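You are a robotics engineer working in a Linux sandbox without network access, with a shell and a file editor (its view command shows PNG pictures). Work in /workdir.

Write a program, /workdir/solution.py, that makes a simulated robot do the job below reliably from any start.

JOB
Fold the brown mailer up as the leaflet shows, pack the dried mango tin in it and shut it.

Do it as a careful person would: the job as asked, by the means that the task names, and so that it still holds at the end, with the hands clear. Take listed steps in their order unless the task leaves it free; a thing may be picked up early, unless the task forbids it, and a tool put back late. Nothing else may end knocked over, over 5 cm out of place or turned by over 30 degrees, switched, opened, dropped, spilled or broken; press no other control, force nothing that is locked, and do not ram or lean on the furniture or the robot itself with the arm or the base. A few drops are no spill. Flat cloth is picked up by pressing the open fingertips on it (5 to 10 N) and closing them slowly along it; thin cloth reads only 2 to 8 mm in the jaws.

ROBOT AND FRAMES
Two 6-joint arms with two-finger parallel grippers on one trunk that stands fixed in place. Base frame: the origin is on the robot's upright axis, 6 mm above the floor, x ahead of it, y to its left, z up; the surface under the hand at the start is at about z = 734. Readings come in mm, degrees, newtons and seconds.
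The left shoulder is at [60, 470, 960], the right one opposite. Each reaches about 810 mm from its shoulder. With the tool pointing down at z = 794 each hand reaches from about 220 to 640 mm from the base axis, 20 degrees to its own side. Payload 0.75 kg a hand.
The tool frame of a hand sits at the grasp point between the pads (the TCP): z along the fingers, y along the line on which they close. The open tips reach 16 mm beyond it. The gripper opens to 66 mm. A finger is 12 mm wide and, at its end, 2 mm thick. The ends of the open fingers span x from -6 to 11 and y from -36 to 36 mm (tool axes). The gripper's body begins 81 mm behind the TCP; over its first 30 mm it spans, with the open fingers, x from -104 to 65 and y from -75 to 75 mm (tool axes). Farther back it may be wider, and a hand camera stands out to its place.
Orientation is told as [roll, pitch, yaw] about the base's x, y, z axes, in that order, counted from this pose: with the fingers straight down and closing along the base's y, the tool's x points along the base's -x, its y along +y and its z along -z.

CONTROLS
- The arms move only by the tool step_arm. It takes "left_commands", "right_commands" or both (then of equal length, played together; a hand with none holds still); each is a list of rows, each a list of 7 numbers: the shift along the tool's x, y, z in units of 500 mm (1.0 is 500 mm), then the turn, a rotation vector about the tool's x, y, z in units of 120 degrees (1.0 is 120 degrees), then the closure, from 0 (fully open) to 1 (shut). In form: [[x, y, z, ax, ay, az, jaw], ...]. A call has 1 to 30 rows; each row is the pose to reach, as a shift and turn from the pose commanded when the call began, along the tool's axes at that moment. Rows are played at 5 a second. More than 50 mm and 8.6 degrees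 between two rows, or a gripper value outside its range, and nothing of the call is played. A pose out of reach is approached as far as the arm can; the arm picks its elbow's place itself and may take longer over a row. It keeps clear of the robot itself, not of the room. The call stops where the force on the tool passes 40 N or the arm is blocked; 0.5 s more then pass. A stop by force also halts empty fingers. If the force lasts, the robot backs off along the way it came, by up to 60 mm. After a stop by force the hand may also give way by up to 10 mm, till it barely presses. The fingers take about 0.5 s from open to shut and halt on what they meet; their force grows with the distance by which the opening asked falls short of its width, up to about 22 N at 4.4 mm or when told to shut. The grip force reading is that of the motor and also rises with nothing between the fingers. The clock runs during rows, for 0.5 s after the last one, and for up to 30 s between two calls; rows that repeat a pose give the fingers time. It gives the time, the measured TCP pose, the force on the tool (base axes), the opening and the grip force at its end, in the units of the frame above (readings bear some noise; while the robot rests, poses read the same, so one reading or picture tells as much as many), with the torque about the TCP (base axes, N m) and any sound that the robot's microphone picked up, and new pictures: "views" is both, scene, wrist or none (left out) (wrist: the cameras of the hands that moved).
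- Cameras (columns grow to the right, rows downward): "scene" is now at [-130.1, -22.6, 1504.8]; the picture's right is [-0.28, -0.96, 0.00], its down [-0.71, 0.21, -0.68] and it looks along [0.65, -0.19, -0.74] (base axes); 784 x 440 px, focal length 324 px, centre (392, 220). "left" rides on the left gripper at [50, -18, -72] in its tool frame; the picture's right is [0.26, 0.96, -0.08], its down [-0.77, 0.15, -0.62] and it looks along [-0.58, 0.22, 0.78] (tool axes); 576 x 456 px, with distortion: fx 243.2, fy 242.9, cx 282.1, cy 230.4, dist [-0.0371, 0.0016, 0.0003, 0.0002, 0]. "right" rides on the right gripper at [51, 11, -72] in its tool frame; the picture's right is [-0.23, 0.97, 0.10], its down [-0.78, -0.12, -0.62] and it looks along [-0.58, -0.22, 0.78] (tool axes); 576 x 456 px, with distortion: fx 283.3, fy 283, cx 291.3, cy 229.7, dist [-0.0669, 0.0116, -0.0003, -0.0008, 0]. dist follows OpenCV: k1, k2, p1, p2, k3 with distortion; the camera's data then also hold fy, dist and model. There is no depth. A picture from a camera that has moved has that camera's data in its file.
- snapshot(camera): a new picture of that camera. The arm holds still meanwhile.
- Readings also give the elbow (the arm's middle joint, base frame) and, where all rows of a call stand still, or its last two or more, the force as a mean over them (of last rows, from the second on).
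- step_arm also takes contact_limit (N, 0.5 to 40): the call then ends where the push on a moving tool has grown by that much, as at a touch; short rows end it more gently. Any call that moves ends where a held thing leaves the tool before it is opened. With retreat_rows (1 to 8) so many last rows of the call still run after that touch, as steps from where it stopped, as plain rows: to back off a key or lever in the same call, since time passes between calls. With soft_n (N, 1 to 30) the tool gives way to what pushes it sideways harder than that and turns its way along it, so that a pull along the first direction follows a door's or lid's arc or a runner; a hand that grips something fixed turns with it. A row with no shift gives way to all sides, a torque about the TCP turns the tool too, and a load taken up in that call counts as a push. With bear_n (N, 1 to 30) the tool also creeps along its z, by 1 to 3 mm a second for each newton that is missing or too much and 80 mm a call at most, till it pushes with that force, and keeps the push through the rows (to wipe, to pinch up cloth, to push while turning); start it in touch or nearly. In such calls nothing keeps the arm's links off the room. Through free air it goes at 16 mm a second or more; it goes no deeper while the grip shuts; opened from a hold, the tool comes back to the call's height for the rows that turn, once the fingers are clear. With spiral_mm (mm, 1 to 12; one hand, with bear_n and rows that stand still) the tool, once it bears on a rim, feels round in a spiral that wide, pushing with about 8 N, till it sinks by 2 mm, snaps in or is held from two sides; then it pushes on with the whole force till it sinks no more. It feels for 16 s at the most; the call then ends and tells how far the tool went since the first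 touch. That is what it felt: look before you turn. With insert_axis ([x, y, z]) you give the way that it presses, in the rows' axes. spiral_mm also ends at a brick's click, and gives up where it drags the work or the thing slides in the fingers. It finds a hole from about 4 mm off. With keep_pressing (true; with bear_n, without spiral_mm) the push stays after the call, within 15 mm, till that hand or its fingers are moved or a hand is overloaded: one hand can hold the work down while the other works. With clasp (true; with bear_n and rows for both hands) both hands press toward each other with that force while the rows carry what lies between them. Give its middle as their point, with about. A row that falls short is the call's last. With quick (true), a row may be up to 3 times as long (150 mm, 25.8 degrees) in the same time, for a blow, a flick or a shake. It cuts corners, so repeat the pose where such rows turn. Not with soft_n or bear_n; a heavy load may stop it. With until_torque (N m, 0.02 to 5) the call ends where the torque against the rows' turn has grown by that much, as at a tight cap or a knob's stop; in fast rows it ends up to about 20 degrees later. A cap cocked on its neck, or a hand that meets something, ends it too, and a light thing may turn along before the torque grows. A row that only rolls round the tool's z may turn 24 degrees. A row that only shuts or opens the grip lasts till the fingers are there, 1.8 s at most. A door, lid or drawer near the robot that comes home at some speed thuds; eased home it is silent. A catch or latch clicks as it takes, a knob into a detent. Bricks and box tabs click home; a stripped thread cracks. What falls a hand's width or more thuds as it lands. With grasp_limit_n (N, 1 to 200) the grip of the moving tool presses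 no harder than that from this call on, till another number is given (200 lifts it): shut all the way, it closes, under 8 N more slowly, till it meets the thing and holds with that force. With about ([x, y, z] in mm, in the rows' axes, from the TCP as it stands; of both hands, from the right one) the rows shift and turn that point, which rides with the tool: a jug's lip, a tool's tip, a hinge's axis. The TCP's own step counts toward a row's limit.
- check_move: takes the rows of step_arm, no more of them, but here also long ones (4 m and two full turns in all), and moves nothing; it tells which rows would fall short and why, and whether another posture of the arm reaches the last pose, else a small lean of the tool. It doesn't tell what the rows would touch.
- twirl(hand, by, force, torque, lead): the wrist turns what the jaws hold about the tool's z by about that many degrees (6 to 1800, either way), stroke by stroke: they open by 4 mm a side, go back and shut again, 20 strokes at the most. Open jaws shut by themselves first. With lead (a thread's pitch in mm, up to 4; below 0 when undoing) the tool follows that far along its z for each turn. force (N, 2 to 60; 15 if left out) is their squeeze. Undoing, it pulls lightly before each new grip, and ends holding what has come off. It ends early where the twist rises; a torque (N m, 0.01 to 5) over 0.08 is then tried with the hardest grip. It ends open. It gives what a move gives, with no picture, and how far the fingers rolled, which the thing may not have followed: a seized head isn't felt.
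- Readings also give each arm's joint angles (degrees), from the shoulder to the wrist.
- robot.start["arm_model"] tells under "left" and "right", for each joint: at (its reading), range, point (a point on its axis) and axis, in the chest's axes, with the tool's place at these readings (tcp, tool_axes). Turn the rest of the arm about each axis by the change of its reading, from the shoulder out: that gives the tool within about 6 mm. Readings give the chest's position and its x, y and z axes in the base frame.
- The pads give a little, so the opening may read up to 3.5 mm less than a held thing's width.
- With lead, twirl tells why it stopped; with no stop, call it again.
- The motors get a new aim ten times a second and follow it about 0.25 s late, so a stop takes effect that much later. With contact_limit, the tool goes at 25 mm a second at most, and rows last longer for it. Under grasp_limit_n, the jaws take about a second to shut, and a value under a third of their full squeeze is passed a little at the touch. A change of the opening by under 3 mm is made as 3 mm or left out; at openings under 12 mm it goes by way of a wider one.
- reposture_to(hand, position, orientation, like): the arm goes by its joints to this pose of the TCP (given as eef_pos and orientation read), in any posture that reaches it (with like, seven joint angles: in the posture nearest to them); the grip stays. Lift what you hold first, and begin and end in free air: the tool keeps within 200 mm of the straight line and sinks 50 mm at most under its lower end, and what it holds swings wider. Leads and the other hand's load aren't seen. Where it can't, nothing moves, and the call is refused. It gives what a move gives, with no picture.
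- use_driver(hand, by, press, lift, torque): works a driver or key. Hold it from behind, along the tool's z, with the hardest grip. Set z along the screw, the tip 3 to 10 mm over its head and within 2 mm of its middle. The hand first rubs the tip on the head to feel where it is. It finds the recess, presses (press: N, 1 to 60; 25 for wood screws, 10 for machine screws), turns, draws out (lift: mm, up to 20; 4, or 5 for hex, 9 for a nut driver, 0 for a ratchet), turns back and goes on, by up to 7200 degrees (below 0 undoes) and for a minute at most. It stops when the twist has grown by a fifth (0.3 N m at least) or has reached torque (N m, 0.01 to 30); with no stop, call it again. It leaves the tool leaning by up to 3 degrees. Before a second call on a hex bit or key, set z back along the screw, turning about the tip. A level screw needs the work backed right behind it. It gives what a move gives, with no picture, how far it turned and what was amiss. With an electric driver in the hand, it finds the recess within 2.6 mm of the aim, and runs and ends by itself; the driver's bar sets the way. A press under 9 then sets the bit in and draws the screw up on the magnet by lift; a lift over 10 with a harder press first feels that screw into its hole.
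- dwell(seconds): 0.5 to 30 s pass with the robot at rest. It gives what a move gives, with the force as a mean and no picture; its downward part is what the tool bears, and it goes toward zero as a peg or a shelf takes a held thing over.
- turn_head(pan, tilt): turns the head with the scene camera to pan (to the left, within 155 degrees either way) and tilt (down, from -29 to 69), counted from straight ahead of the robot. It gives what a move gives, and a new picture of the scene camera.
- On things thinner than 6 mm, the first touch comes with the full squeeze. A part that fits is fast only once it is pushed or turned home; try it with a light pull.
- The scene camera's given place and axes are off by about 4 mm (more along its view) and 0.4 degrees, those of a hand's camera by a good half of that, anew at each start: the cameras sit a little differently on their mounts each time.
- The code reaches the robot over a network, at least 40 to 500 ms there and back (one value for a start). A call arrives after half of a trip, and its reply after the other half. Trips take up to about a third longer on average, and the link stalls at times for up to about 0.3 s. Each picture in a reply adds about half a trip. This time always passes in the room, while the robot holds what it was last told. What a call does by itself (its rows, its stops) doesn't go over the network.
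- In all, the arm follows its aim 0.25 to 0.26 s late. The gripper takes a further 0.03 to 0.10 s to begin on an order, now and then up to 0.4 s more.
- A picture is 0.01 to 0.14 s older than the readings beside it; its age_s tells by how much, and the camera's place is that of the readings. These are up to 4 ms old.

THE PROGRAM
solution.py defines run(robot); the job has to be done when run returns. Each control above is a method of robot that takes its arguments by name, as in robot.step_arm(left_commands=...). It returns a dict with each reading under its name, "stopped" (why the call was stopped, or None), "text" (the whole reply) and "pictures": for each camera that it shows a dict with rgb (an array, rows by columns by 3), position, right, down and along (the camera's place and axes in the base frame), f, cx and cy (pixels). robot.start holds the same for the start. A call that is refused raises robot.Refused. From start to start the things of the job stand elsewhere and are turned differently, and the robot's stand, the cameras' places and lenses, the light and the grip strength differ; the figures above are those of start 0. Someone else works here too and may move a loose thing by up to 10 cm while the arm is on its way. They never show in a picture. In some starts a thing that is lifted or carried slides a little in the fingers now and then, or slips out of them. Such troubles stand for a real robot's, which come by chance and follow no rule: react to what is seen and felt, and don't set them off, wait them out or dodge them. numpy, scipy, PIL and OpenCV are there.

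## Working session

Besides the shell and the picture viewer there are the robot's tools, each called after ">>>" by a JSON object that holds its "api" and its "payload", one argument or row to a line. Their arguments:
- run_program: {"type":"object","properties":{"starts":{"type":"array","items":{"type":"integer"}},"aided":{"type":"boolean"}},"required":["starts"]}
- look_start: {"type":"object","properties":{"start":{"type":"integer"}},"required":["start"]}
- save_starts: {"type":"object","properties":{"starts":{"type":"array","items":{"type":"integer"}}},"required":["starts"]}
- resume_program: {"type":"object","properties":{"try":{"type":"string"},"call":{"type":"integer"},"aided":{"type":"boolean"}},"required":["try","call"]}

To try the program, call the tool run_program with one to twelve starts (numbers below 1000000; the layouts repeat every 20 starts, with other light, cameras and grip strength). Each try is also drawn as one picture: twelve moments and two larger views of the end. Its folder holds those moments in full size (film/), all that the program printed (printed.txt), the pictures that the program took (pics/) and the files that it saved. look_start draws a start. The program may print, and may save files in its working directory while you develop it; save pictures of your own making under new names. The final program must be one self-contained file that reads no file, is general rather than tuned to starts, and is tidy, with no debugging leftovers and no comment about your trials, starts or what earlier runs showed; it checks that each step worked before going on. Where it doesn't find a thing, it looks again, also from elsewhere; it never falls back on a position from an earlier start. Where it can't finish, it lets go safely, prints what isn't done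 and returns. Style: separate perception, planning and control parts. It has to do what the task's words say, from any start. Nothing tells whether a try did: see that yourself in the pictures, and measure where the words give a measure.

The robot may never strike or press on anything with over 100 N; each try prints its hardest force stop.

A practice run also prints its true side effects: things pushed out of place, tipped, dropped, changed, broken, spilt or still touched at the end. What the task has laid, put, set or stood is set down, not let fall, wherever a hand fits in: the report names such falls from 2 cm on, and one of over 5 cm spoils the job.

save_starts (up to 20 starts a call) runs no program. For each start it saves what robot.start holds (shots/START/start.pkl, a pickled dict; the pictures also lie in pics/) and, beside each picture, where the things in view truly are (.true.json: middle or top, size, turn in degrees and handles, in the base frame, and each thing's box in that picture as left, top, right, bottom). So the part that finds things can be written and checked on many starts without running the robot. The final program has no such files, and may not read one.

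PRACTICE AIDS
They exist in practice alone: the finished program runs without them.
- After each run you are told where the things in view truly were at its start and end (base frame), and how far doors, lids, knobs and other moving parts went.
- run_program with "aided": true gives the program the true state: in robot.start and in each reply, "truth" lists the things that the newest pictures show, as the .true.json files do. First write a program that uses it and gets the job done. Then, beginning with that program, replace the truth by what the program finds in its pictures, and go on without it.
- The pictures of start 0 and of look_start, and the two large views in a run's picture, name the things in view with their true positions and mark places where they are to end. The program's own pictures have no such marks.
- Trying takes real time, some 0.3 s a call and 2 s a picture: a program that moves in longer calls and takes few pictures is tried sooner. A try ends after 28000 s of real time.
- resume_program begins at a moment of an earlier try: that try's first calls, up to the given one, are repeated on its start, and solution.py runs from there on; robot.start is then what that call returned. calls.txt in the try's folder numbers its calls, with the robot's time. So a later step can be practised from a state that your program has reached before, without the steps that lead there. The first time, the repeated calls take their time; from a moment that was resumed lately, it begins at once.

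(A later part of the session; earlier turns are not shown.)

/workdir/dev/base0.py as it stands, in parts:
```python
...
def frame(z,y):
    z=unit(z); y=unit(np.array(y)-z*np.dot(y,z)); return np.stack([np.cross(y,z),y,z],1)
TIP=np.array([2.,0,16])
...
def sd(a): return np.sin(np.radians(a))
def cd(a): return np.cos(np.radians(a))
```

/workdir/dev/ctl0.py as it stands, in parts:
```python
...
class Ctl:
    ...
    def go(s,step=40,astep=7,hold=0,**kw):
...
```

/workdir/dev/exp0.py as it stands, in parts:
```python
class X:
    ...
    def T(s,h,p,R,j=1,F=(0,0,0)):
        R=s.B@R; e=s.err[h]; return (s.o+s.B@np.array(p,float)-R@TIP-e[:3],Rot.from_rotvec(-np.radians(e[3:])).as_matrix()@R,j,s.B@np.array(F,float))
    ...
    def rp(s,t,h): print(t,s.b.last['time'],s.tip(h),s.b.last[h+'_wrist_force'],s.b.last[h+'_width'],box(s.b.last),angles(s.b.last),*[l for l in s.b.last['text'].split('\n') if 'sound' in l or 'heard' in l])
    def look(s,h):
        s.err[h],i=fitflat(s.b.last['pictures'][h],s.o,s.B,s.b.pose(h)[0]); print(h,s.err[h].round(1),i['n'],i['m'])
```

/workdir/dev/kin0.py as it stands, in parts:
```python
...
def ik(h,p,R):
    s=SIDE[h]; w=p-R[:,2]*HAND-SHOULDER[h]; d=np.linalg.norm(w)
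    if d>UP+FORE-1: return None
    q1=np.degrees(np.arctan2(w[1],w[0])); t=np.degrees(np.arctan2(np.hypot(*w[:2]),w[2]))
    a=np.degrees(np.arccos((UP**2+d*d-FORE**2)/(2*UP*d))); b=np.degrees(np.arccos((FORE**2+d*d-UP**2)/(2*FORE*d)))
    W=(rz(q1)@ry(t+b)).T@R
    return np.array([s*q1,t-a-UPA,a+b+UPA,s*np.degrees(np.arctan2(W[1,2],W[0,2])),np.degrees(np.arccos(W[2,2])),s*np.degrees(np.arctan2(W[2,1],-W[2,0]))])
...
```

View /tmp/a.png

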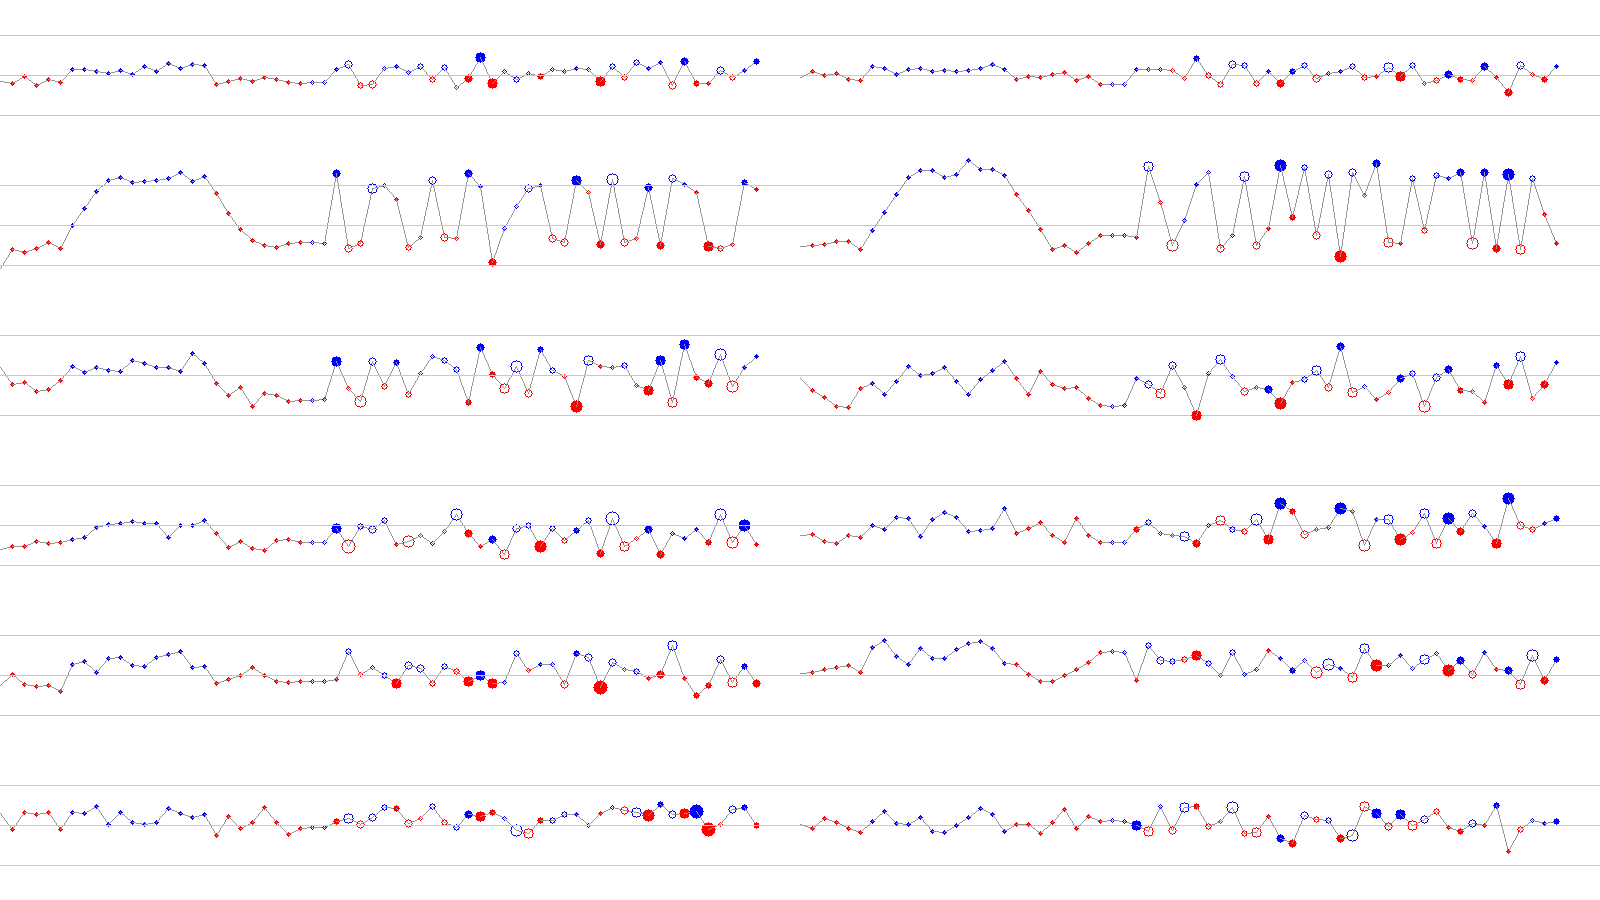

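```bash
cd /workdir; ls; ls dev runs; cat dev/base0.py dev/kin0.py dev/ctl0.py dev/exp0.py dev/mk.sh dev/last.sh
```

```text
dev
pics
runs
shots
solution.py
start0
dev:
base0.py
camu.py
ctl0.py
exp0.py
fits.pkl
kin0.py
last.sh
mk.sh
model0.py
mont.py
outline.py
t1.py
t2.py
t3.py
t4.py
t5.py
t6.py
t7.py
t8.py
t9.py

runs:
002_start1
003_start0
004_start2
005_start2
006_start5
007_start19
007_start22
007_start4
008_start5
009_start5
010_start5
011_start5
012_start5
013_start5
014_start0
import numpy as np, cv2, json, pickle, time
from scipy.spatial.transform import Rotation as Rot
R0=np.diag([-1.,1,-1])
def rpy2R(o): return Rot.from_euler('xyz',o,degrees=True).as_matrix()@R0
def R2rpy(R): return Rot.from_matrix(R@R0).as_euler('xyz',degrees=True)
class Bot:
    def __init__(s,robot):
        s.r=robot; s.last=robot.start
        s.cmd={h:s.pose(h) for h in('left','right')}
        s.jaw={h:1-s.last[h+'_width']/66 for h in s.cmd}
        s.jaw={h:float(np.clip(v,0,1)) for h,v in s.jaw.items()}
    def pose(s,h): return np.array(s.last[h+'_eef_pos'],float),rpy2R(s.last[h+'_orientation'])
    def go(s,step=40,astep=8,hold=0,**kw):
        tg={h:kw.pop(h) for h in('left','right') if h in kw}
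        n=1
        for h,(p,R,j) in tg.items():
            p0,Ra=s.cmd[h]
            n=max(n,int(np.ceil(np.linalg.norm(np.array(p)-p0)/step)),int(np.ceil(np.degrees(Rot.from_matrix(Ra.T@R).magnitude())/astep)))
        P={}
        for h,(p,R,j) in tg.items():
            p0,Ra=s.cmd[h]; rv=Rot.from_matrix(Ra.T@R).as_rotvec()
            P[h]=[(p0+(np.array(p)-p0)*k/n,Ra@Rot.from_rotvec(rv*k/n).as_matrix(),j) for k in range(1,n+1)]
            P[h]+=[P[h][-1]]*hold
        n+=hold
        for a in range(0,n,30):
            args={}
            for h in P:
                p0,Ra=s.cmd[h]
                args[h+'_commands']=[[*map(float,Ra.T@(p-p0)/500),*map(float,np.degrees(Rot.from_matrix(Ra.T@R).as_rotvec())/120),float(j)] for p,R,j in P[h][a:a+30]]
                s.cmd[h]=P[h][a:a+30][-1][:2]; s.jaw[h]=P[h][-1][2]
            k=dict(kw)
            if a+30<n: k.pop('views',None)
            s.last=s.r.step_arm(**args,**k)
            if s.last['stopped']: print('STOP',s.last['stopped']); break
        return s.last
def angles(r):
    return ' '.join(f"{''.join(w[0] for w in t['name'].split()[2:])}={t['now']:.0f}" for t in r.get('truth',[]) if 'now' in t and abs(t['now'])>0.5)
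def box(r):
    for t in r.get('truth',[]):
        if t['name']=='brown mailer': return t['centre'],t['yaw'],t['tilt']
def rep(tag,r,h):
    print(tag,r['time'],r[h+'_eef_pos'],r[h+'_orientation'],'F',r[h+'_wrist_force'],'w',r[h+'_width'],box(r),angles(r),*[l for l in r['text'].split('\n') if 'sound' in l or 'heard' in l])
def unit(v): v=np.array(v,float); return v/np.linalg.norm(v)
def frame(z,y):
    z=unit(z); y=unit(np.array(y)-z*np.dot(y,z)); return np.stack([np.cross(y,z),y,z],1)
TIP=np.array([2.,0,16])
def boxframe(r):
    c,yaw,_=box(r); return np.array(c)-[0,0,1.5],Rot.from_euler('z',yaw,degrees=True).as_matrix()
def sd(a): return np.sin(np.radians(a))
def cd(a): return np.cos(np.radians(a))
SIDE={'left':-1,'right':1}
SHOULDER={'left':np.array([60.1,470,959.9]),'right':np.array([60.1,-470,959.9])}
UP=np.hypot(60,300); UPA=np.degrees(np.arctan2(60,300)); FORE=300.; HAND=199.7
QLO=np.array([-175,-104,2,-175,-105,-175.]); QHI=np.array([175,70,178,175,126,175.])
def rz(a): c,s=cd(a),sd(a); return np.array([[c,-s,0],[s,c,0],[0,0,1]])
def ry(a): c,s=cd(a),sd(a); return np.array([[c,0,s],[0,1,0],[-s,0,c]])
def fk(h,q):
    s=SIDE[h]; A=rz(s*q[0]); F=A@ry(q[1]+q[2]); R=F@rz(s*q[3])@ry(q[4])@rz(s*q[5])
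    return SHOULDER[h]+A@ry(q[1])@[60,0,300]+F[:,2]*FORE+R[:,2]*HAND,R
def ik(h,p,R):
    s=SIDE[h]; w=p-R[:,2]*HAND-SHOULDER[h]; d=np.linalg.norm(w)
    if d>UP+FORE-1: return None
    q1=np.degrees(np.arctan2(w[1],w[0])); t=np.degrees(np.arctan2(np.hypot(*w[:2]),w[2]))
    a=np.degrees(np.arccos((UP**2+d*d-FORE**2)/(2*UP*d))); b=np.degrees(np.arccos((FORE**2+d*d-UP**2)/(2*FORE*d)))
    W=(rz(q1)@ry(t+b)).T@R
    return np.array([s*q1,t-a-UPA,a+b+UPA,s*np.degrees(np.arctan2(W[1,2],W[0,2])),np.degrees(np.arccos(W[2,2])),s*np.degrees(np.arctan2(W[2,1],-W[2,0]))])
def q6(r,h): return np.delete(np.array(r[h+'_joint angles'],float),2)
def chain(h,q):
    s=SIDE[h]; A=rz(s*q[0]); U=A@ry(q[1]); F=A@ry(q[1]+q[2]); G=F@rz(s*q[3]); R=G@ry(q[4])@rz(s*q[5])
    S=SHOULDER[h]; E=S+U@[60,0,300]; W=E+F[:,2]*FORE; P=W+R[:,2]*HAND
    ax=np.array([[0,0,s],A[:,1],A[:,1],s*F[:,2],G[:,1],s*R[:,2]]); pt=np.array([S,S,E,W,W,W])
    J=np.vstack([np.cross(ax,P-pt).T*np.pi/180,ax.T])
    return dict(A=A,U=U,F=F,G=G,R=R,S=S,E=E,W=W,P=P,ax=ax,pt=pt,J=J)
KP=np.radians([50,265,260,78,45,10.4])*1000
BIAS=np.array([0,-.46,.22,0,-.2,0]); BAND=np.array([.08,.6,.3,.12,.12,.25])
class Ctl:
    def __init__(s,robot):
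        s.r=robot; s.last=robot.start; s.log=[]
        s.cmd={h:s.pose(h) for h in SIDE}
        s.des={h:(*s.pose(h),float(np.clip(1-s.last[h+'_width']/66,0,1)),np.zeros(3)) for h in SIDE}
        s.q={h:q6(s.last,h) for h in SIDE}; s.dirn={h:np.zeros(6) for h in SIDE}
    def pose(s,h): return np.array(s.last[h+'_eef_pos'],float),rpy2R(s.last[h+'_orientation'])
    def solve(s,h,p,R):
        q=ik(h,p,R); a=q*[1,1,1,1,-1,1]-[0,0,0,180*np.sign(q[3]),0,180*np.sign(q[5])]
        return min((q,a),key=lambda v:abs(v-s.q[h]).sum())
    def go(s,step=40,astep=7,hold=0,**kw):
        tg={h:kw.pop(h) for h in SIDE if h in kw}
        tg={h:(v if isinstance(v,list) else [v]) for h,v in tg.items()}
        rows={h:[] for h in tg}
        for k in range(max(len(v) for v in tg.values())):
            n=1; w={h:v[min(k,len(v)-1)] for h,v in tg.items()}
            for h,t in w.items():
                d=s.des[h]; n=max(n,int(np.ceil(np.linalg.norm(t[0]-d[0])/step)),int(np.ceil(np.degrees(Rot.from_matrix(d[1].T@t[1]).magnitude())/astep)),int(np.ceil(np.linalg.norm(t[3]-d[3])/3)))
            for h,t in w.items():
                d=s.des[h]; rv=Rot.from_matrix(d[1].T@t[1]).as_rotvec()
                for f in np.arange(1,n+1)/n:
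                    q=s.solve(h,d[0]+(t[0]-d[0])*f,d[1]@Rot.from_rotvec(rv*f).as_matrix()); c=chain(h,q)
                    s.dirn[h]=np.clip(s.dirn[h]+(q-s.q[h])/.06,-1,1); s.q[h]=q
                    F=d[3]+(t[3]-d[3])*f
                    rows[h].append((*fk(h,q+BIAS+BAND*s.dirn[h]+np.cross(c['ax'],c['P']+c['R']@TIP-c['pt'])@F/KP),d[2]+(t[2]-d[2])*f))
                s.des[h]=t
        for h in rows: rows[h]+=[rows[h][-1]]*hold; n=len(rows[h])
        for a in range(0,n,30):
            args={}
            for h in rows:
                p0,Ra=s.cmd[h]; part=rows[h][a:a+30]
                args[h+'_commands']=[[*map(float,Ra.T@(p-p0)/500),*map(float,np.degrees(Rot.from_matrix(Ra.T@R).as_rotvec())/120),float(np.clip(j,0,1))] for p,R,j in part]
                s.cmd[h]=part[-1][:2]
            k=dict(kw)
            if a+30<n: k.pop('views',None)
            s.last=s.r.step_arm(**args,**k)
            if s.last['stopped']: print('STOP',s.last['stopped']); break
        for h in rows: s.log.append(dict(h=h,des=s.des[h],cmd=s.cmd[h],q=s.q[h],dirn=s.dirn[h],r={k:v for k,v in s.last.items() if k!='pictures'}))
        return s.last
class X:
    def __init__(s,robot): s.b=Ctl(robot); s.o,s.B=boxframe(robot.start); s.err={h:np.zeros(6) for h in SIDE}
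    def T(s,h,p,R,j=1,F=(0,0,0)):
        R=s.B@R; e=s.err[h]; return (s.o+s.B@np.array(p,float)-R@TIP-e[:3],Rot.from_rotvec(-np.radians(e[3:])).as_matrix()@R,j,s.B@np.array(F,float))
    def tip(s,h):
        p,R=s.b.pose(h); e=s.err[h]; return (s.B.T@(p+e[:3]+Rot.from_rotvec(np.radians(e[3:])).as_matrix()@R@TIP-s.o)).round(1)
    def rp(s,t,h): print(t,s.b.last['time'],s.tip(h),s.b.last[h+'_wrist_force'],s.b.last[h+'_width'],box(s.b.last),angles(s.b.last),*[l for l in s.b.last['text'].split('\n') if 'sound' in l or 'heard' in l])
    def look(s,h):
        s.err[h],i=fitflat(s.b.last['pictures'][h],s.o,s.B,s.b.pose(h)[0]); print(h,s.err[h].round(1),i['n'],i['m'])
#!/bin/bash
cd /workdir/dev; (cat base0.py kin0.py ctl0.py; sed -n '/^def proj/,/return np.stack/p' camu.py; sed -e "/outline.py/{r outline.py" -e 'd}' model0.py; cat exp0.py -) > ../solution.py; python3 -c "exec(open('../solution.py').read())"
#!/bin/bash
d=$(ls -d /workdir/runs/* | tail -${1:-1} | head -1); echo $d; grep -v '^ *$' $d/printed.txt | cut -c1-${2:-200}
```

```bash
cd /workdir; cat dev/camu.py dev/model0.py dev/outline.py dev/mont.py
```

```text
import json,numpy as np,cv2
def load(f):
    p=json.load(open(f[:-4]+'.json')); p={k:(np.array(v) if isinstance(v,list) else v) for k,v in p.items()}
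    p['rgb']=cv2.imread(f)[...,::-1].copy(); return p
def proj(p,P):
    Q=P-p['position']; a=Q@p['along']; x=Q@p['right']/a; y=Q@p['down']/a
    if 'dist' in p:
        k1,k2,p1,p2,k3=p['dist']; r=x*x+y*y; g=1+k1*r+k2*r*r+k3*r**3
        x,y=x*g+2*p1*x*y+p2*(r+2*x*x),y*g+p1*(r+2*y*y)+2*p2*x*y
    return np.stack([x*p['f']+p['cx'],y*p.get('fy',p['f'])+p['cy']],-1)
def plane(p,o,ex,ey,xr,yr,s,grid=10):
    xs=np.arange(*xr,1/s); ys=np.arange(*yr,1/s)
    X,Y=np.meshgrid(xs,ys)
    uv=proj(p,np.array(o)+X[...,None]*np.array(ex)+Y[...,None]*np.array(ey)).astype('f4')
    im=cv2.remap(p['rgb'][...,::-1].copy(),uv[...,0],uv[...,1],cv2.INTER_CUBIC)
    if grid:
        ov=im.copy()
        for x in range(int(np.ceil(xr[0]/grid))*grid,xr[1],grid):
            cv2.line(ov,(int((x-xr[0])*s),0),(int((x-xr[0])*s),im.shape[0]),(0,255,255),1)
        for y in range(int(np.ceil(yr[0]/grid))*grid,yr[1],grid):
            cv2.line(ov,(0,int((y-yr[0])*s)),(im.shape[1],int((y-yr[0])*s)),(0,255,255),1)
        im=cv2.addWeighted(im,.75,ov,.25,0)
        for x in range(int(np.ceil(xr[0]/grid/2))*grid*2,xr[1],grid*2): cv2.putText(im,str(x),(int((x-xr[0])*s),12),0,.4,(0,0,255))
        for y in range(int(np.ceil(yr[0]/grid/2))*grid*2,yr[1],grid*2): cv2.putText(im,str(y),(0,int((y-yr[0])*s)),0,.4,(0,0,255))
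    return im
def mirror(P): return [(-u,v) for u,v in P[::-1]]
def flip(P): return [(u,-v) for u,v in P[::-1]]
def rect(u0,u1,v0,v1): return [(u0,v0),(u1,v0),(u1,v1),(u0,v1)]
EAR=[(87.4,59),(133,58),(137,62),(137,93),(110,106),(87.4,108)]
WING=[(79.5,111.5),(92,118),(103,128),(113,142),(120,157),(120,195),(79.5,214)]
TUCK=[(77,219),(77,250),(73,260),(62,265)]
INNER=rect(150.7,203,-53,53)
NOTCH=[(0,-99.5),(7,-102.5),(10,-109.5)]
SLOT=(81.8,85.8,18,42)
if __import__('os').path.exists('outline.py'): exec(open('outline.py').read())
PANELS={'base':(None,None,None,rect(-90.7,90.7,-56.5,56.5)),
 'front':('base',(0,-56.5),(0,-1),NOTCH+[(87.4,-109.5),(87.4,-56.5),(-87.4,-56.5),(-87.4,-109.5)]+mirror(NOTCH)[:-1]),
 'back':('base',(0,56.5),(0,1),rect(-87.4,87.4,56.5,109.5)),
 'lid':('back',(0,109.5),(0,1),rect(-79.5,79.5,109.5,219)),
 'tuck':('lid',(0,219),(0,1),TUCK+mirror(TUCK))}
for s,n in((1,'R'),(-1,'L')):
    m=(lambda P:P) if s>0 else mirror
    PANELS['fear'+n]=('front',(s*87.4,0),(s,0),m(flip(EAR)))
    PANELS['bear'+n]=('back',(s*87.4,0),(s,0),m(EAR))
    PANELS['wing'+n]=('lid',(s*79.5,0),(s,0),m(WING))
    PANELS['outer'+n]=('base',(s*90.7,0),(s,0),m([(90.7,-57.8),(141.5,-57.8),(141.5,-54),(143.8,-54),(143.8,54),(141.5,54),(141.5,57.8),(90.7,57.8)]))
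    PANELS['top'+n]=('outer'+n,(s*143.8,0),(s,0),m(rect(143.8,150.7,-53.9,53.9)))
    PANELS['inner'+n]=('top'+n,(s*150.7,0),(s,0),m(INNER))
def label_map():
    M=np.zeros((4*420,4*440),np.uint8)
    for k,(n,(_,_,_,P)) in enumerate(PANELS.items()):
        cv2.fillPoly(M,[np.round((np.array(P)+[220,130])*4).astype(np.int32)],k+1)
    return M
LAB=label_map()
def label(P):
    i=np.clip(np.round((P[...,1]+130)*4),0,LAB.shape[0]-1).astype(int); j=np.clip(np.round((P[...,0]+220)*4),0,LAB.shape[1]-1).astype(int)
    return LAB[i,j]
def rim():
    out=[]
    for k,(n,(_,_,_,P)) in enumerate(PANELS.items()):
        P=np.array(P,float)
        for a,b in zip(P,np.roll(P,-1,0)):
            L=np.linalg.norm(b-a); t=(b-a)/L; nn=np.array([t[1],-t[0]]); m=max(1,int(L/3))
            for f in (np.arange(m)+.5)/m:
                p=a+(b-a)*f
                if not label(p+nn*1) and not label(p+nn*5): out.append([*p,*nn,k])
    return np.array(out)
RIM=rim()
def moved(pic,x,about):
    R=Rot.from_rotvec(np.radians(x[3:6])).as_matrix(); p=dict(pic)
    p['position']=about+R@(pic['position']-about)+x[:3]
    for k in('right','down','along'): p[k]=R@pic[k]
    return p
def samp(im,uv): 
    uv=np.clip(uv,-1e4,1e4).astype('f4'); return cv2.remap(im,uv[...,0],uv[...,1],cv2.INTER_LINEAR,borderMode=cv2.BORDER_REPLICATE)
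def fitflat(pic,o,B,about,dbg=None):
    rgb=pic['rgb'].astype('f4'); H,W=rgb.shape[:2]
    sm=cv2.GaussianBlur(rgb,(0,0),1.0)
    G=np.array([(u,v,3) for u in range(-70,71,7) for v in range(-80,230,7)],float)@B.T+o
    G=G[(G-pic['position'])@pic['along']>30]
    uv=proj(pic,G); ok=(uv[:,0]>0)&(uv[:,0]<W)&(uv[:,1]>0)&(uv[:,1]<H)
    c=samp(sm,uv[ok][None])[0]; c=c[c[:,0]>.6*np.percentile(c[:,0],90)]; card=np.median(c,0)
    tb=sm[...,1]-card[1]/card[0]*sm[...,0]
    dark=cv2.morphologyEx((sm[...,1]<.45*card[1]).astype('u1'),cv2.MORPH_OPEN,np.ones((9,9))); dark=cv2.dilate(dark,np.ones((11,11))).astype('f4')
    N=np.c_[RIM[:,2:4],0*RIM[:,0]]@B.T; P=np.c_[RIM[:,:2],0*RIM[:,0]]@B.T+o
    P[:,2]+=3*(((pic['position']-P)*N).sum(1)<0)
    d=P-pic['position']; keep=d@pic['along']>.45*np.linalg.norm(d,axis=1); P=P[keep];N=N[keep]; T=np.cross([0,0,1.],N)
    def geo(x):
        p=moved(pic,x,about); uv=proj(p,P); t=proj(p,P+T)-uv; t/=np.linalg.norm(t,axis=1)[:,None]; n=np.c_[t[:,1],-t[:,0]]
        n*=np.sign(((proj(p,P+N)-uv)*n).sum(1))[:,None]; return uv,n
    # coarse
    g=cv2.GaussianBlur(tb,(0,0),2.5); gx=cv2.Sobel(g,-1,1,0)*(1-dark); gy=cv2.Sobel(g,-1,0,1)*(1-dark)
    gg=np.dstack([gx,gy]); gg[[0,-1]]=0; gg[:,[0,-1]]=0
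    best=(-1,)
    sh=np.array([(a,b) for a in range(-44,45,4) for b in range(-44,45,4)])
    for roll in range(-6,7,2):
        rv=pic['along']*roll; x=np.r_[(pic['position']-about)-Rot.from_rotvec(np.radians(rv)).apply(pic['position']-about),rv]
        uv,n=geo(x); sc=(np.maximum((samp(gg,uv[None]+sh[:,None])*n).sum(2),0)).sum(1); k=sc.argmax()
        if sc[k]>best[0]: best=(sc[k],x,uv+sh[k])
    x=best[1]; sig=np.array([8,8,8,3,3,3.])
    def jac(x): 
        u0=proj(moved(pic,x,about),P); return np.stack([(proj(moved(pic,x+1e-3*e,about),P)-u0)/1e-3 for e in np.eye(6)],-1)
    uv=best[2]; ins=(uv[:,0]>3)&(uv[:,0]<W-4)&(uv[:,1]>3)&(uv[:,1]<H-4)
    for _ in range(2):
        J=jac(x)[ins].reshape(-1,6)/30; r=(best[2]-geo(x)[0])[ins].ravel()/30
        x=x+np.linalg.solve(J.T@J+np.diag(sig**-2),J.T@r-x/sig**2)
    for rng in (20,14,10,6,4,3,3,3):
        uv,n=geo(x); s=np.arange(-rng-1,rng+1.01,.5); Q=uv[:,None]+s[None,:,None]*n[:,None]
        pr=samp(tb,Q); gr=(pr[:,4:]-pr[:,:-4])*(1-samp(dark,Q)[:,2:-2]); s=s[2:-2]
        k=np.clip(gr.argmax(1),1,len(s)-2); i=np.arange(len(k)); a,b,c=gr[i,k-1],gr[i,k],gr[i,k+1]
        r=s[k]+.5*np.clip(.5*(a-c)/np.minimum(a-2*b+c,-1e-6),-1,1); q=uv+r[:,None]*n
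        ok=(q[:,0]>3)&(q[:,0]<W-4)&(q[:,1]>3)&(q[:,1]<H-4)&(b>.035*card[1])&(a>0)&(c>0)
        J=(jac(x)*n[...,None]).sum(1); dx=np.zeros(6)
        for _ in range(6):
            w=ok/(1+((r-J@dx)/max(.5,rng/6))**2)
            A=(J.T*w)@J+np.diag(sig**-2); dx=np.linalg.solve(A,(J.T*w)@r-x/sig**2)
        x=x+dx
    res=r-J@dx; good=ok&(abs(res)<1.2)
    p=moved(pic,x,about); mm=((proj(p,P+N)-proj(p,P))*n).sum(1)
    if dbg is not None:
        im=pic['rgb'][...,::-1].copy()
        for a,g_ in zip(geo(x)[0],good): cv2.circle(im,tuple(np.round(a).astype(int)),1,(255,0,0) if g_ else (0,0,255),-1)
        dbg.append(im)
    return x,dict(n=good.sum(),m=ok.sum(),rms=np.sqrt(np.mean(res[good]**2)),sd=np.sqrt(np.diag(np.linalg.inv(A))),A=A,idx=np.nonzero(keep)[0][ok],res=(res/mm)[ok])
EAR=[(87.4,59.7),(133,59.7),(136.9,63.5),(136.9,92),(112,105.5),(87.4,107.5)]
WING=[(79.5,112.7),(88,115.5),(98,123),(106,132),(113,143),(120.3,158),(120.3,196),(79.5,211.5)]
TUCK=[(75.6,219),(74.4,245),(72.3,252.5),(68.2,258),(62.7,261.9),(54,265.2)]
INNER=[(150.7,-53.7),(200,-50.8),(200,-41),(203,-38.5),(203,-21),(200,-18.5),(200,18.5),(203,21),(203,38.5),(200,41),(200,50.8),(150.7,53.7)]
NOTCH=[(0,-98.5),(5.5,-100),(9.5,-104),(11,-109.5)]
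#!/usr/bin/env python3
# usage: mont.py out cols scale files...   (wrist pictures are turned upright)
import sys,cv2,numpy as np,os
out,cols,sc=sys.argv[1],int(sys.argv[2]),float(sys.argv[3])
ims=[]
for f in sys.argv[4:]:
    im=cv2.imread(f)
    if im is None: continue
    if im.shape[:2]==(456,576): im=im[::-1,::-1].copy()
    im=cv2.resize(im,None,fx=sc,fy=sc,interpolation=cv2.INTER_AREA if sc<1 else cv2.INTER_CUBIC)
    cv2.putText(im,os.path.basename(f)[:-4],(3,14),0,0.45,(0,0,255),1)
    ims.append(im)
H=max(i.shape[0] for i in ims);W=max(i.shape[1] for i in ims)
rows=(len(ims)+cols-1)//cols
M=np.zeros((rows*H,cols*W,3),np.uint8)
for k,i in enumerate(ims): M[k//cols*H:k//cols*H+i.shape[0],k%cols*W:k%cols*W+i.shape[1]]=i
cv2.imwrite(out,M)
```

View /workdir/start0/pics/000_scene.png

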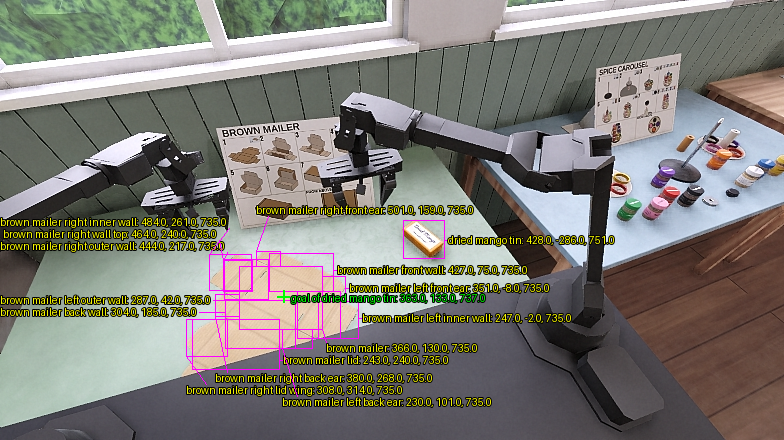

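```bash
cd /workdir/dev; sed -i 's/^KP=.*/KP=np.radians([60,275,275,78,110,10.4])*1000/; s/^BIAS=.*/BIAS=np.array([0,-.38,.15,.15,-.2,0]); BAND=np.array([.08,.85,.33,.2,.2,.2])/' ctl0.py
cat >> exp0.py <<'E'
    def P(s,h,p,R,pt,j=1,F=(0,0,0)):
        return s.T(h,np.array(p,float)-R@(np.array(pt,float)-TIP),R,j,F)
    def setjaw(s,h,j,**k):
        d=s.b.des[h]; s.b.des[h]=(d[0],d[1],j,d[3]); return s.b.go(**{h:s.b.des[h]},**k)
E
./mk.sh <<'E'
def run(robot):
    x=X(robot); b=x.b; h='left'
    def R(t): return frame([0,-sd(t),-cd(t)],[0,1,0])
    u=30
    b.go(left=x.T(h,[u,-80,70],R(0),0),hold=2,views='wrist'); x.look(h)
    A=[2,33,16]
    b.go(left=x.P(h,[u,-48,25],R(-2),A,0),hold=2,views='wrist',step=15); x.look(h)
    b.go(left=x.P(h,[u,-48,3],R(-2),A,0),step=6); x.rp('down',h)
    b.go(left=x.P(h,[u,-48,3],R(-2),A,0,[0,0,-14])); x.rp('press',h)
    x.setjaw(h,1,grasp_limit_n=8,hold=3,views='both'); x.rp('shut',h)
    for t in (3,6,10,15,20,27,34,41,48):
        A=[2,b.last[h+'_width']/2,16]
        b.go(left=x.P(h,[u,-48,3],R(t),A,1,[0,0,-12]),astep=2,views='both' if t in(20,48) else 'none'); x.rp(f't{t}',h)
    d=b.des[h]
    b.go(left=x.P(h,[u,-48,4],R(t),A,1)); x.rp('unload',h)
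    x.setjaw(h,0,hold=3,views='both'); x.rp('open',h)
    b.go(left=x.P(h,[u,-28,44],R(t),A,0),step=10,views='both'); x.rp('away',h)
    b.last=robot.dwell(seconds=5); x.rp('dwell',h)
    print(' '*2500)
E
```

```text
(no output)
```

>>> {"api": "run_program", "payload": {
  "starts": [5],
  "aided": true
}}

```text
start 5: the program ran to its end; ended at 44 s after 18 calls; force stops 0; side effects: none; picture: runs/015_start5/film.png
truly, at the start (base frame, mm): brown mailer middle [377.0, 143.0, 748.0], turned -20.0 degrees; dried mango tin middle [458.0, -100.0, 763.0], turned -47.0 degrees; brown mailer inside top [378.0, 147.0, 749.0], turned -20.0 degrees; brown mailer lid middle [432.0, 298.0, 748.0], turned to -0.0 degrees (shut 90.0, open 0.0); brown mailer tuck flap middle [458.0, 371.0, 748.0], turned to -0.0 degrees (shut 90.0, open 0.0); brown mailer left lid wing middle [340.0, 332.0, 748.0], turned to 0.0 degrees (shut 90.0, open 0.0); brown mailer back wall middle [405.0, 221.0, 748.0], turned to -0.0 degrees (shut 90.0, open 0.0); brown mailer right lid wing middle [526.0, 266.0, 748.0], turned to 0.0 degrees (shut 90.0, open 0.0); brown mailer left back ear middle [299.0, 257.0, 748.0], turned to 0.0 degrees (shut 90.0, open 0.0); brown mailer right back ear middle [510.0, 182.0, 748.0], turned to 0.0 degrees (shut 90.0, open 0.0); brown mailer left outer wall middle [266.0, 182.0, 748.0], turned to -0.0 degrees (shut 90.0, open 0.0); brown mailer right outer wall middle [488.0, 103.0, 748.0], turned to -0.0 degrees (shut 90.0, open 0.0); brown mailer left wall top middle [238.0, 192.0, 748.0], turned to -0.0 degrees (shut 90.0, open 0.0); brown mailer front wall middle [349.0, 65.0, 748.0], turned to 0.0 degrees (shut 90.0, open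 0.0); brown mailer right wall top middle [516.0, 93.0, 748.0], turned to 0.0 degrees (shut 90.0, open 0.0); brown mailer left inner wall middle [211.0, 202.0, 748.0], turned to -0.0 degrees (shut 90.0, open 0.0)
truly, at the end (base frame, mm): brown mailer middle [387.0, 157.0, 748.0], turned -23.0 degrees; dried mango tin middle [458.0, -100.0, 763.0], turned -47.0 degrees; brown mailer inside top [389.0, 160.0, 750.0], turned -23.0 degrees; brown mailer front wall middle [355.0, 80.0, 748.0], turned to 0.2 degrees (shut 90.0, open 0.0); brown mailer right outer wall middle [496.0, 111.0, 748.0], turned to 0.0 degrees (shut 90.0, open 0.0); brown mailer right front ear middle [459.0, 38.0, 748.0], turned to 0.0 degrees (shut 90.0, open 0.0); brown mailer right wall top middle [523.0, 100.0, 748.0], turned to 0.0 degrees (shut 90.0, open 0.0); brown mailer back wall middle [419.0, 233.0, 748.0], turned to -0.0 degrees (shut 90.0, open 0.0); brown mailer right back ear middle [522.0, 189.0, 748.0], turned to 0.0 degrees (shut 90.0, open 0.0); brown mailer right inner wall middle [550.0, 89.0, 748.0], turned to 0.0 degrees (shut 90.0, open 0.0); brown mailer left front ear middle [252.0, 125.0, 748.0], turned to 0.0 degrees (shut 90.0, open 0.0); brown mailer left outer wall middle [279.0, 202.0, 748.0], turned to 0.0 degrees (shut 90.0, open 0.0); brown mailer left wall top middle [251.0, 213.0, 748.0], turned to -0.0 degrees (shut 90.0, open 0.0); brown mailer left back ear middle [315.0, 275.0, 748.0], turned to 0.0 degrees (shut 90.0, open 0.0); brown mailer lid middle [451.0, 309.0, 748.0], turned to 0.0 degrees (shut 90.0, open 0.0); brown mailer right lid wing middle [542.0, 272.0, 748.0], turned to 0.0 degrees (shut 90.0, open 0.0)
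truly, parts that move: brown mailer lid turns from 90 (shut) to 0 (open) degrees: -0 at the start, -0 to -0 on the way, 0 at the end; brown mailer tuck flap turns from 90 (shut) to 0 (open) degrees: -0 at the start, -0 to -0 on the way, -0 at the end; brown mailer left lid wing turns from 90 (shut) to 0 (open) degrees: 0 at the start, 0 to 0 on the way, 0 at the end; brown mailer back wall turns from 90 (shut) to 0 (open) degrees: -0 at the start, -0 to -0 on the way, -0 at the end; brown mailer right lid wing turns from 90 (shut) to 0 (open) degrees: 0 at the start, 0 to 0 on the way, 0 at the end; brown mailer left back ear turns from 90 (shut) to 0 (open) degrees: 0 at the start, 0 to 0 on the way, 0 at the end; brown mailer right back ear turns from 90 (shut) to 0 (open) degrees: 0 at the start, 0 to 0 on the way, 0 at the end; brown mailer left outer wall turns from 90 (shut) to 0 (open) degrees: -0 at the start, -0 to -0 on the way, 0 at the end
```

```bash
cd /workdir/dev; ./last.sh; ls $(ls -d ../runs/* | tail -1)/pics
```

```text
/workdir/runs/015_start5
left [-2.1  6.3 -5.5  0.4  0.7  0. ] 116 121
left [-0.7  6.9 -4.9  0.5  1.   0.1] 112 114
down 6.7 [ 30.6 -77.4  -0.6] [0.2, 0.1, 2.0] 66.0 ([377.0, 143.0, 748.0], -20.0, 0) 
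press 8.6 [ 30.1 -77.9  -2.8] [-1.7, 1.0, 16.4] 66.0 ([377.0, 143.0, 748.0], -20.0, 0) 
shut 15.6 [ 30.1 -77.6  -2.8] [0.7, -0.2, 16.9] 62.7 ([377.0, 142.0, 748.0], -20.0, 0) 
t3 18.6 [ 28.9 -74.1  -0.4] [4.5, -5.2, 6.3] 42.2 ([377.0, 143.0, 748.0], -20.0, 0) fw=1
t6 20.0 [ 28.3 -66.8  -0.6] [4.2, -6.6, 3.6] 17.8 ([376.0, 140.0, 748.0], -20.0, 0) fw=1
t10 21.4 [ 25.9 -57.6  -1.8] [5.7, -7.8, 1.8] 0.0 ([380.0, 144.0, 748.0], -24.0, 0) 
t15 22.9 [ 24.4 -52.6  -2.3] [3.3, -7.4, 2.5] 0.0 ([380.0, 146.0, 748.0], -24.0, 0) 
t20 24.3 [ 24.  -51.1  -2.4] [4.2, -5.8, 3.7] 0.0 ([380.0, 147.0, 748.0], -24.0, 0) 
t27 26.4 [ 23.7 -50.1  -3.4] [0.2, -2.4, 13.5] 0.0 ([380.0, 148.0, 748.0], -24.0, 0) 
t34 28.0 [ 22.8 -49.7  -4.2] [-1.2, -0.3, 10.9] 0.0 ([380.0, 148.0, 748.0], -24.0, 0) 
t41 29.7 [ 22.2 -49.7  -4.8] [-0.2, -0.9, 8.6] 0.0 ([380.0, 148.0, 748.0], -24.0, 0) 
t48 31.5 [ 21.6 -49.3  -5.4] [-2.0, 0.1, 10.8] 0.0 ([380.0, 148.0, 748.0], -24.0, 0) 
unload 33.5 [ 25.8 -46.    0.6] [-2.0, 0.3, -3.6] 0.0 ([381.0, 148.0, 748.0], -24.0, 0) 
open 35.5 [ 26.9 -60.5  20.9] [-7.7, 1.9, 9.6] 64.7 ([383.0, 149.0, 748.0], -23.0, 0) 
away 37.8 [ 31.6 -27.8  43.6] [6.0, -4.0, -4.5] 66.0 ([387.0, 157.0, 748.0], -23.0, 0) 
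dwell 44.0 [ 31.3 -27.6  43.5] [5.6, -4.1, -4.0] 66.0 ([387.0, 157.0, 748.0], -23.0, 0) 
000_left.json
000_left.png
000_right.json
000_right.png
000_scene.json
000_scene.png
001_left.json
001_left.png
002_left.json
002_left.png
006_left.json
006_left.png
006_scene.json
006_scene.png
012_left.json
012_left.png
012_scene.json
012_scene.png
017_left.json
017_left.png
017_scene.json
017_scene.png
019_left.json
019_left.png
019_scene.json
019_scene.png
020_left.json
020_left.png
020_scene.json
020_scene.png
```

```bash
cd /workdir/dev; ./mk.sh <<'E'
def run(robot):
    x=X(robot); b=x.b; h='left'; g='right'
    def R(t): return frame([0,-sd(t),-cd(t)],[-1,0,0])
    RH=frame([0,sd(45),-cd(45)],[-1,0,0])
    print(ik(h,*x.T(h,[0,275,0],R(25))[:2]),ik(g,*x.T(g,[0,25,0],RH)[:2]),R(25),RH)
    b.go(left=x.T(h,[0,250,70],R(25),0),right=x.T(g,[0,-20,70],RH,0),hold=2,views='wrist'); x.look(h); x.look(g)
    b.go(left=x.T(h,[0,275,20],R(25),1),right=x.T(g,[0,25,20],RH,1),step=15)
    b.go(left=x.T(h,[0,275,0],R(25),1),right=x.T(g,[0,25,3],RH,1),step=6)
    b.go(left=x.T(h,[0,275,0],R(25),1,[0,0,-5]),right=x.T(g,[0,25,3],RH,1,[0,0,-14])); x.rp('down',h); x.rp('hold',g)
    b.go(left=[x.T(h,[0,269,0],R(25),1,[0,-5,-5]),x.T(h,[0,269,0],R(25),1,[0,-9,-5]),x.T(h,[0,269,0],R(25),1,[0,-7,0])],views='both'); x.rp('push',h)
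    for t in (2,5,10,15,20,25,30,35,40):
        b.go(left=x.T(h,[0,56.5+4+208*cd(t),208*sd(t)],R(25-t*.5),1,[0,-7*cd(t),-7*sd(t)]),step=6,views='scene' if t in(20,40) else 'none'); x.rp(f't{t}',h)
    b.go(left=x.T(h,[0,56.5+4+230*cd(t),230*sd(t)],R(25-t*.5),1),step=6,views='scene'); x.rp('free',h)
    b.last=robot.dwell(seconds=5); x.rp('dwell',h)
    pickle.dump(b.log,open('log.pkl','wb'))
    print(' '*2500)
E
```

```text
(no output)
```

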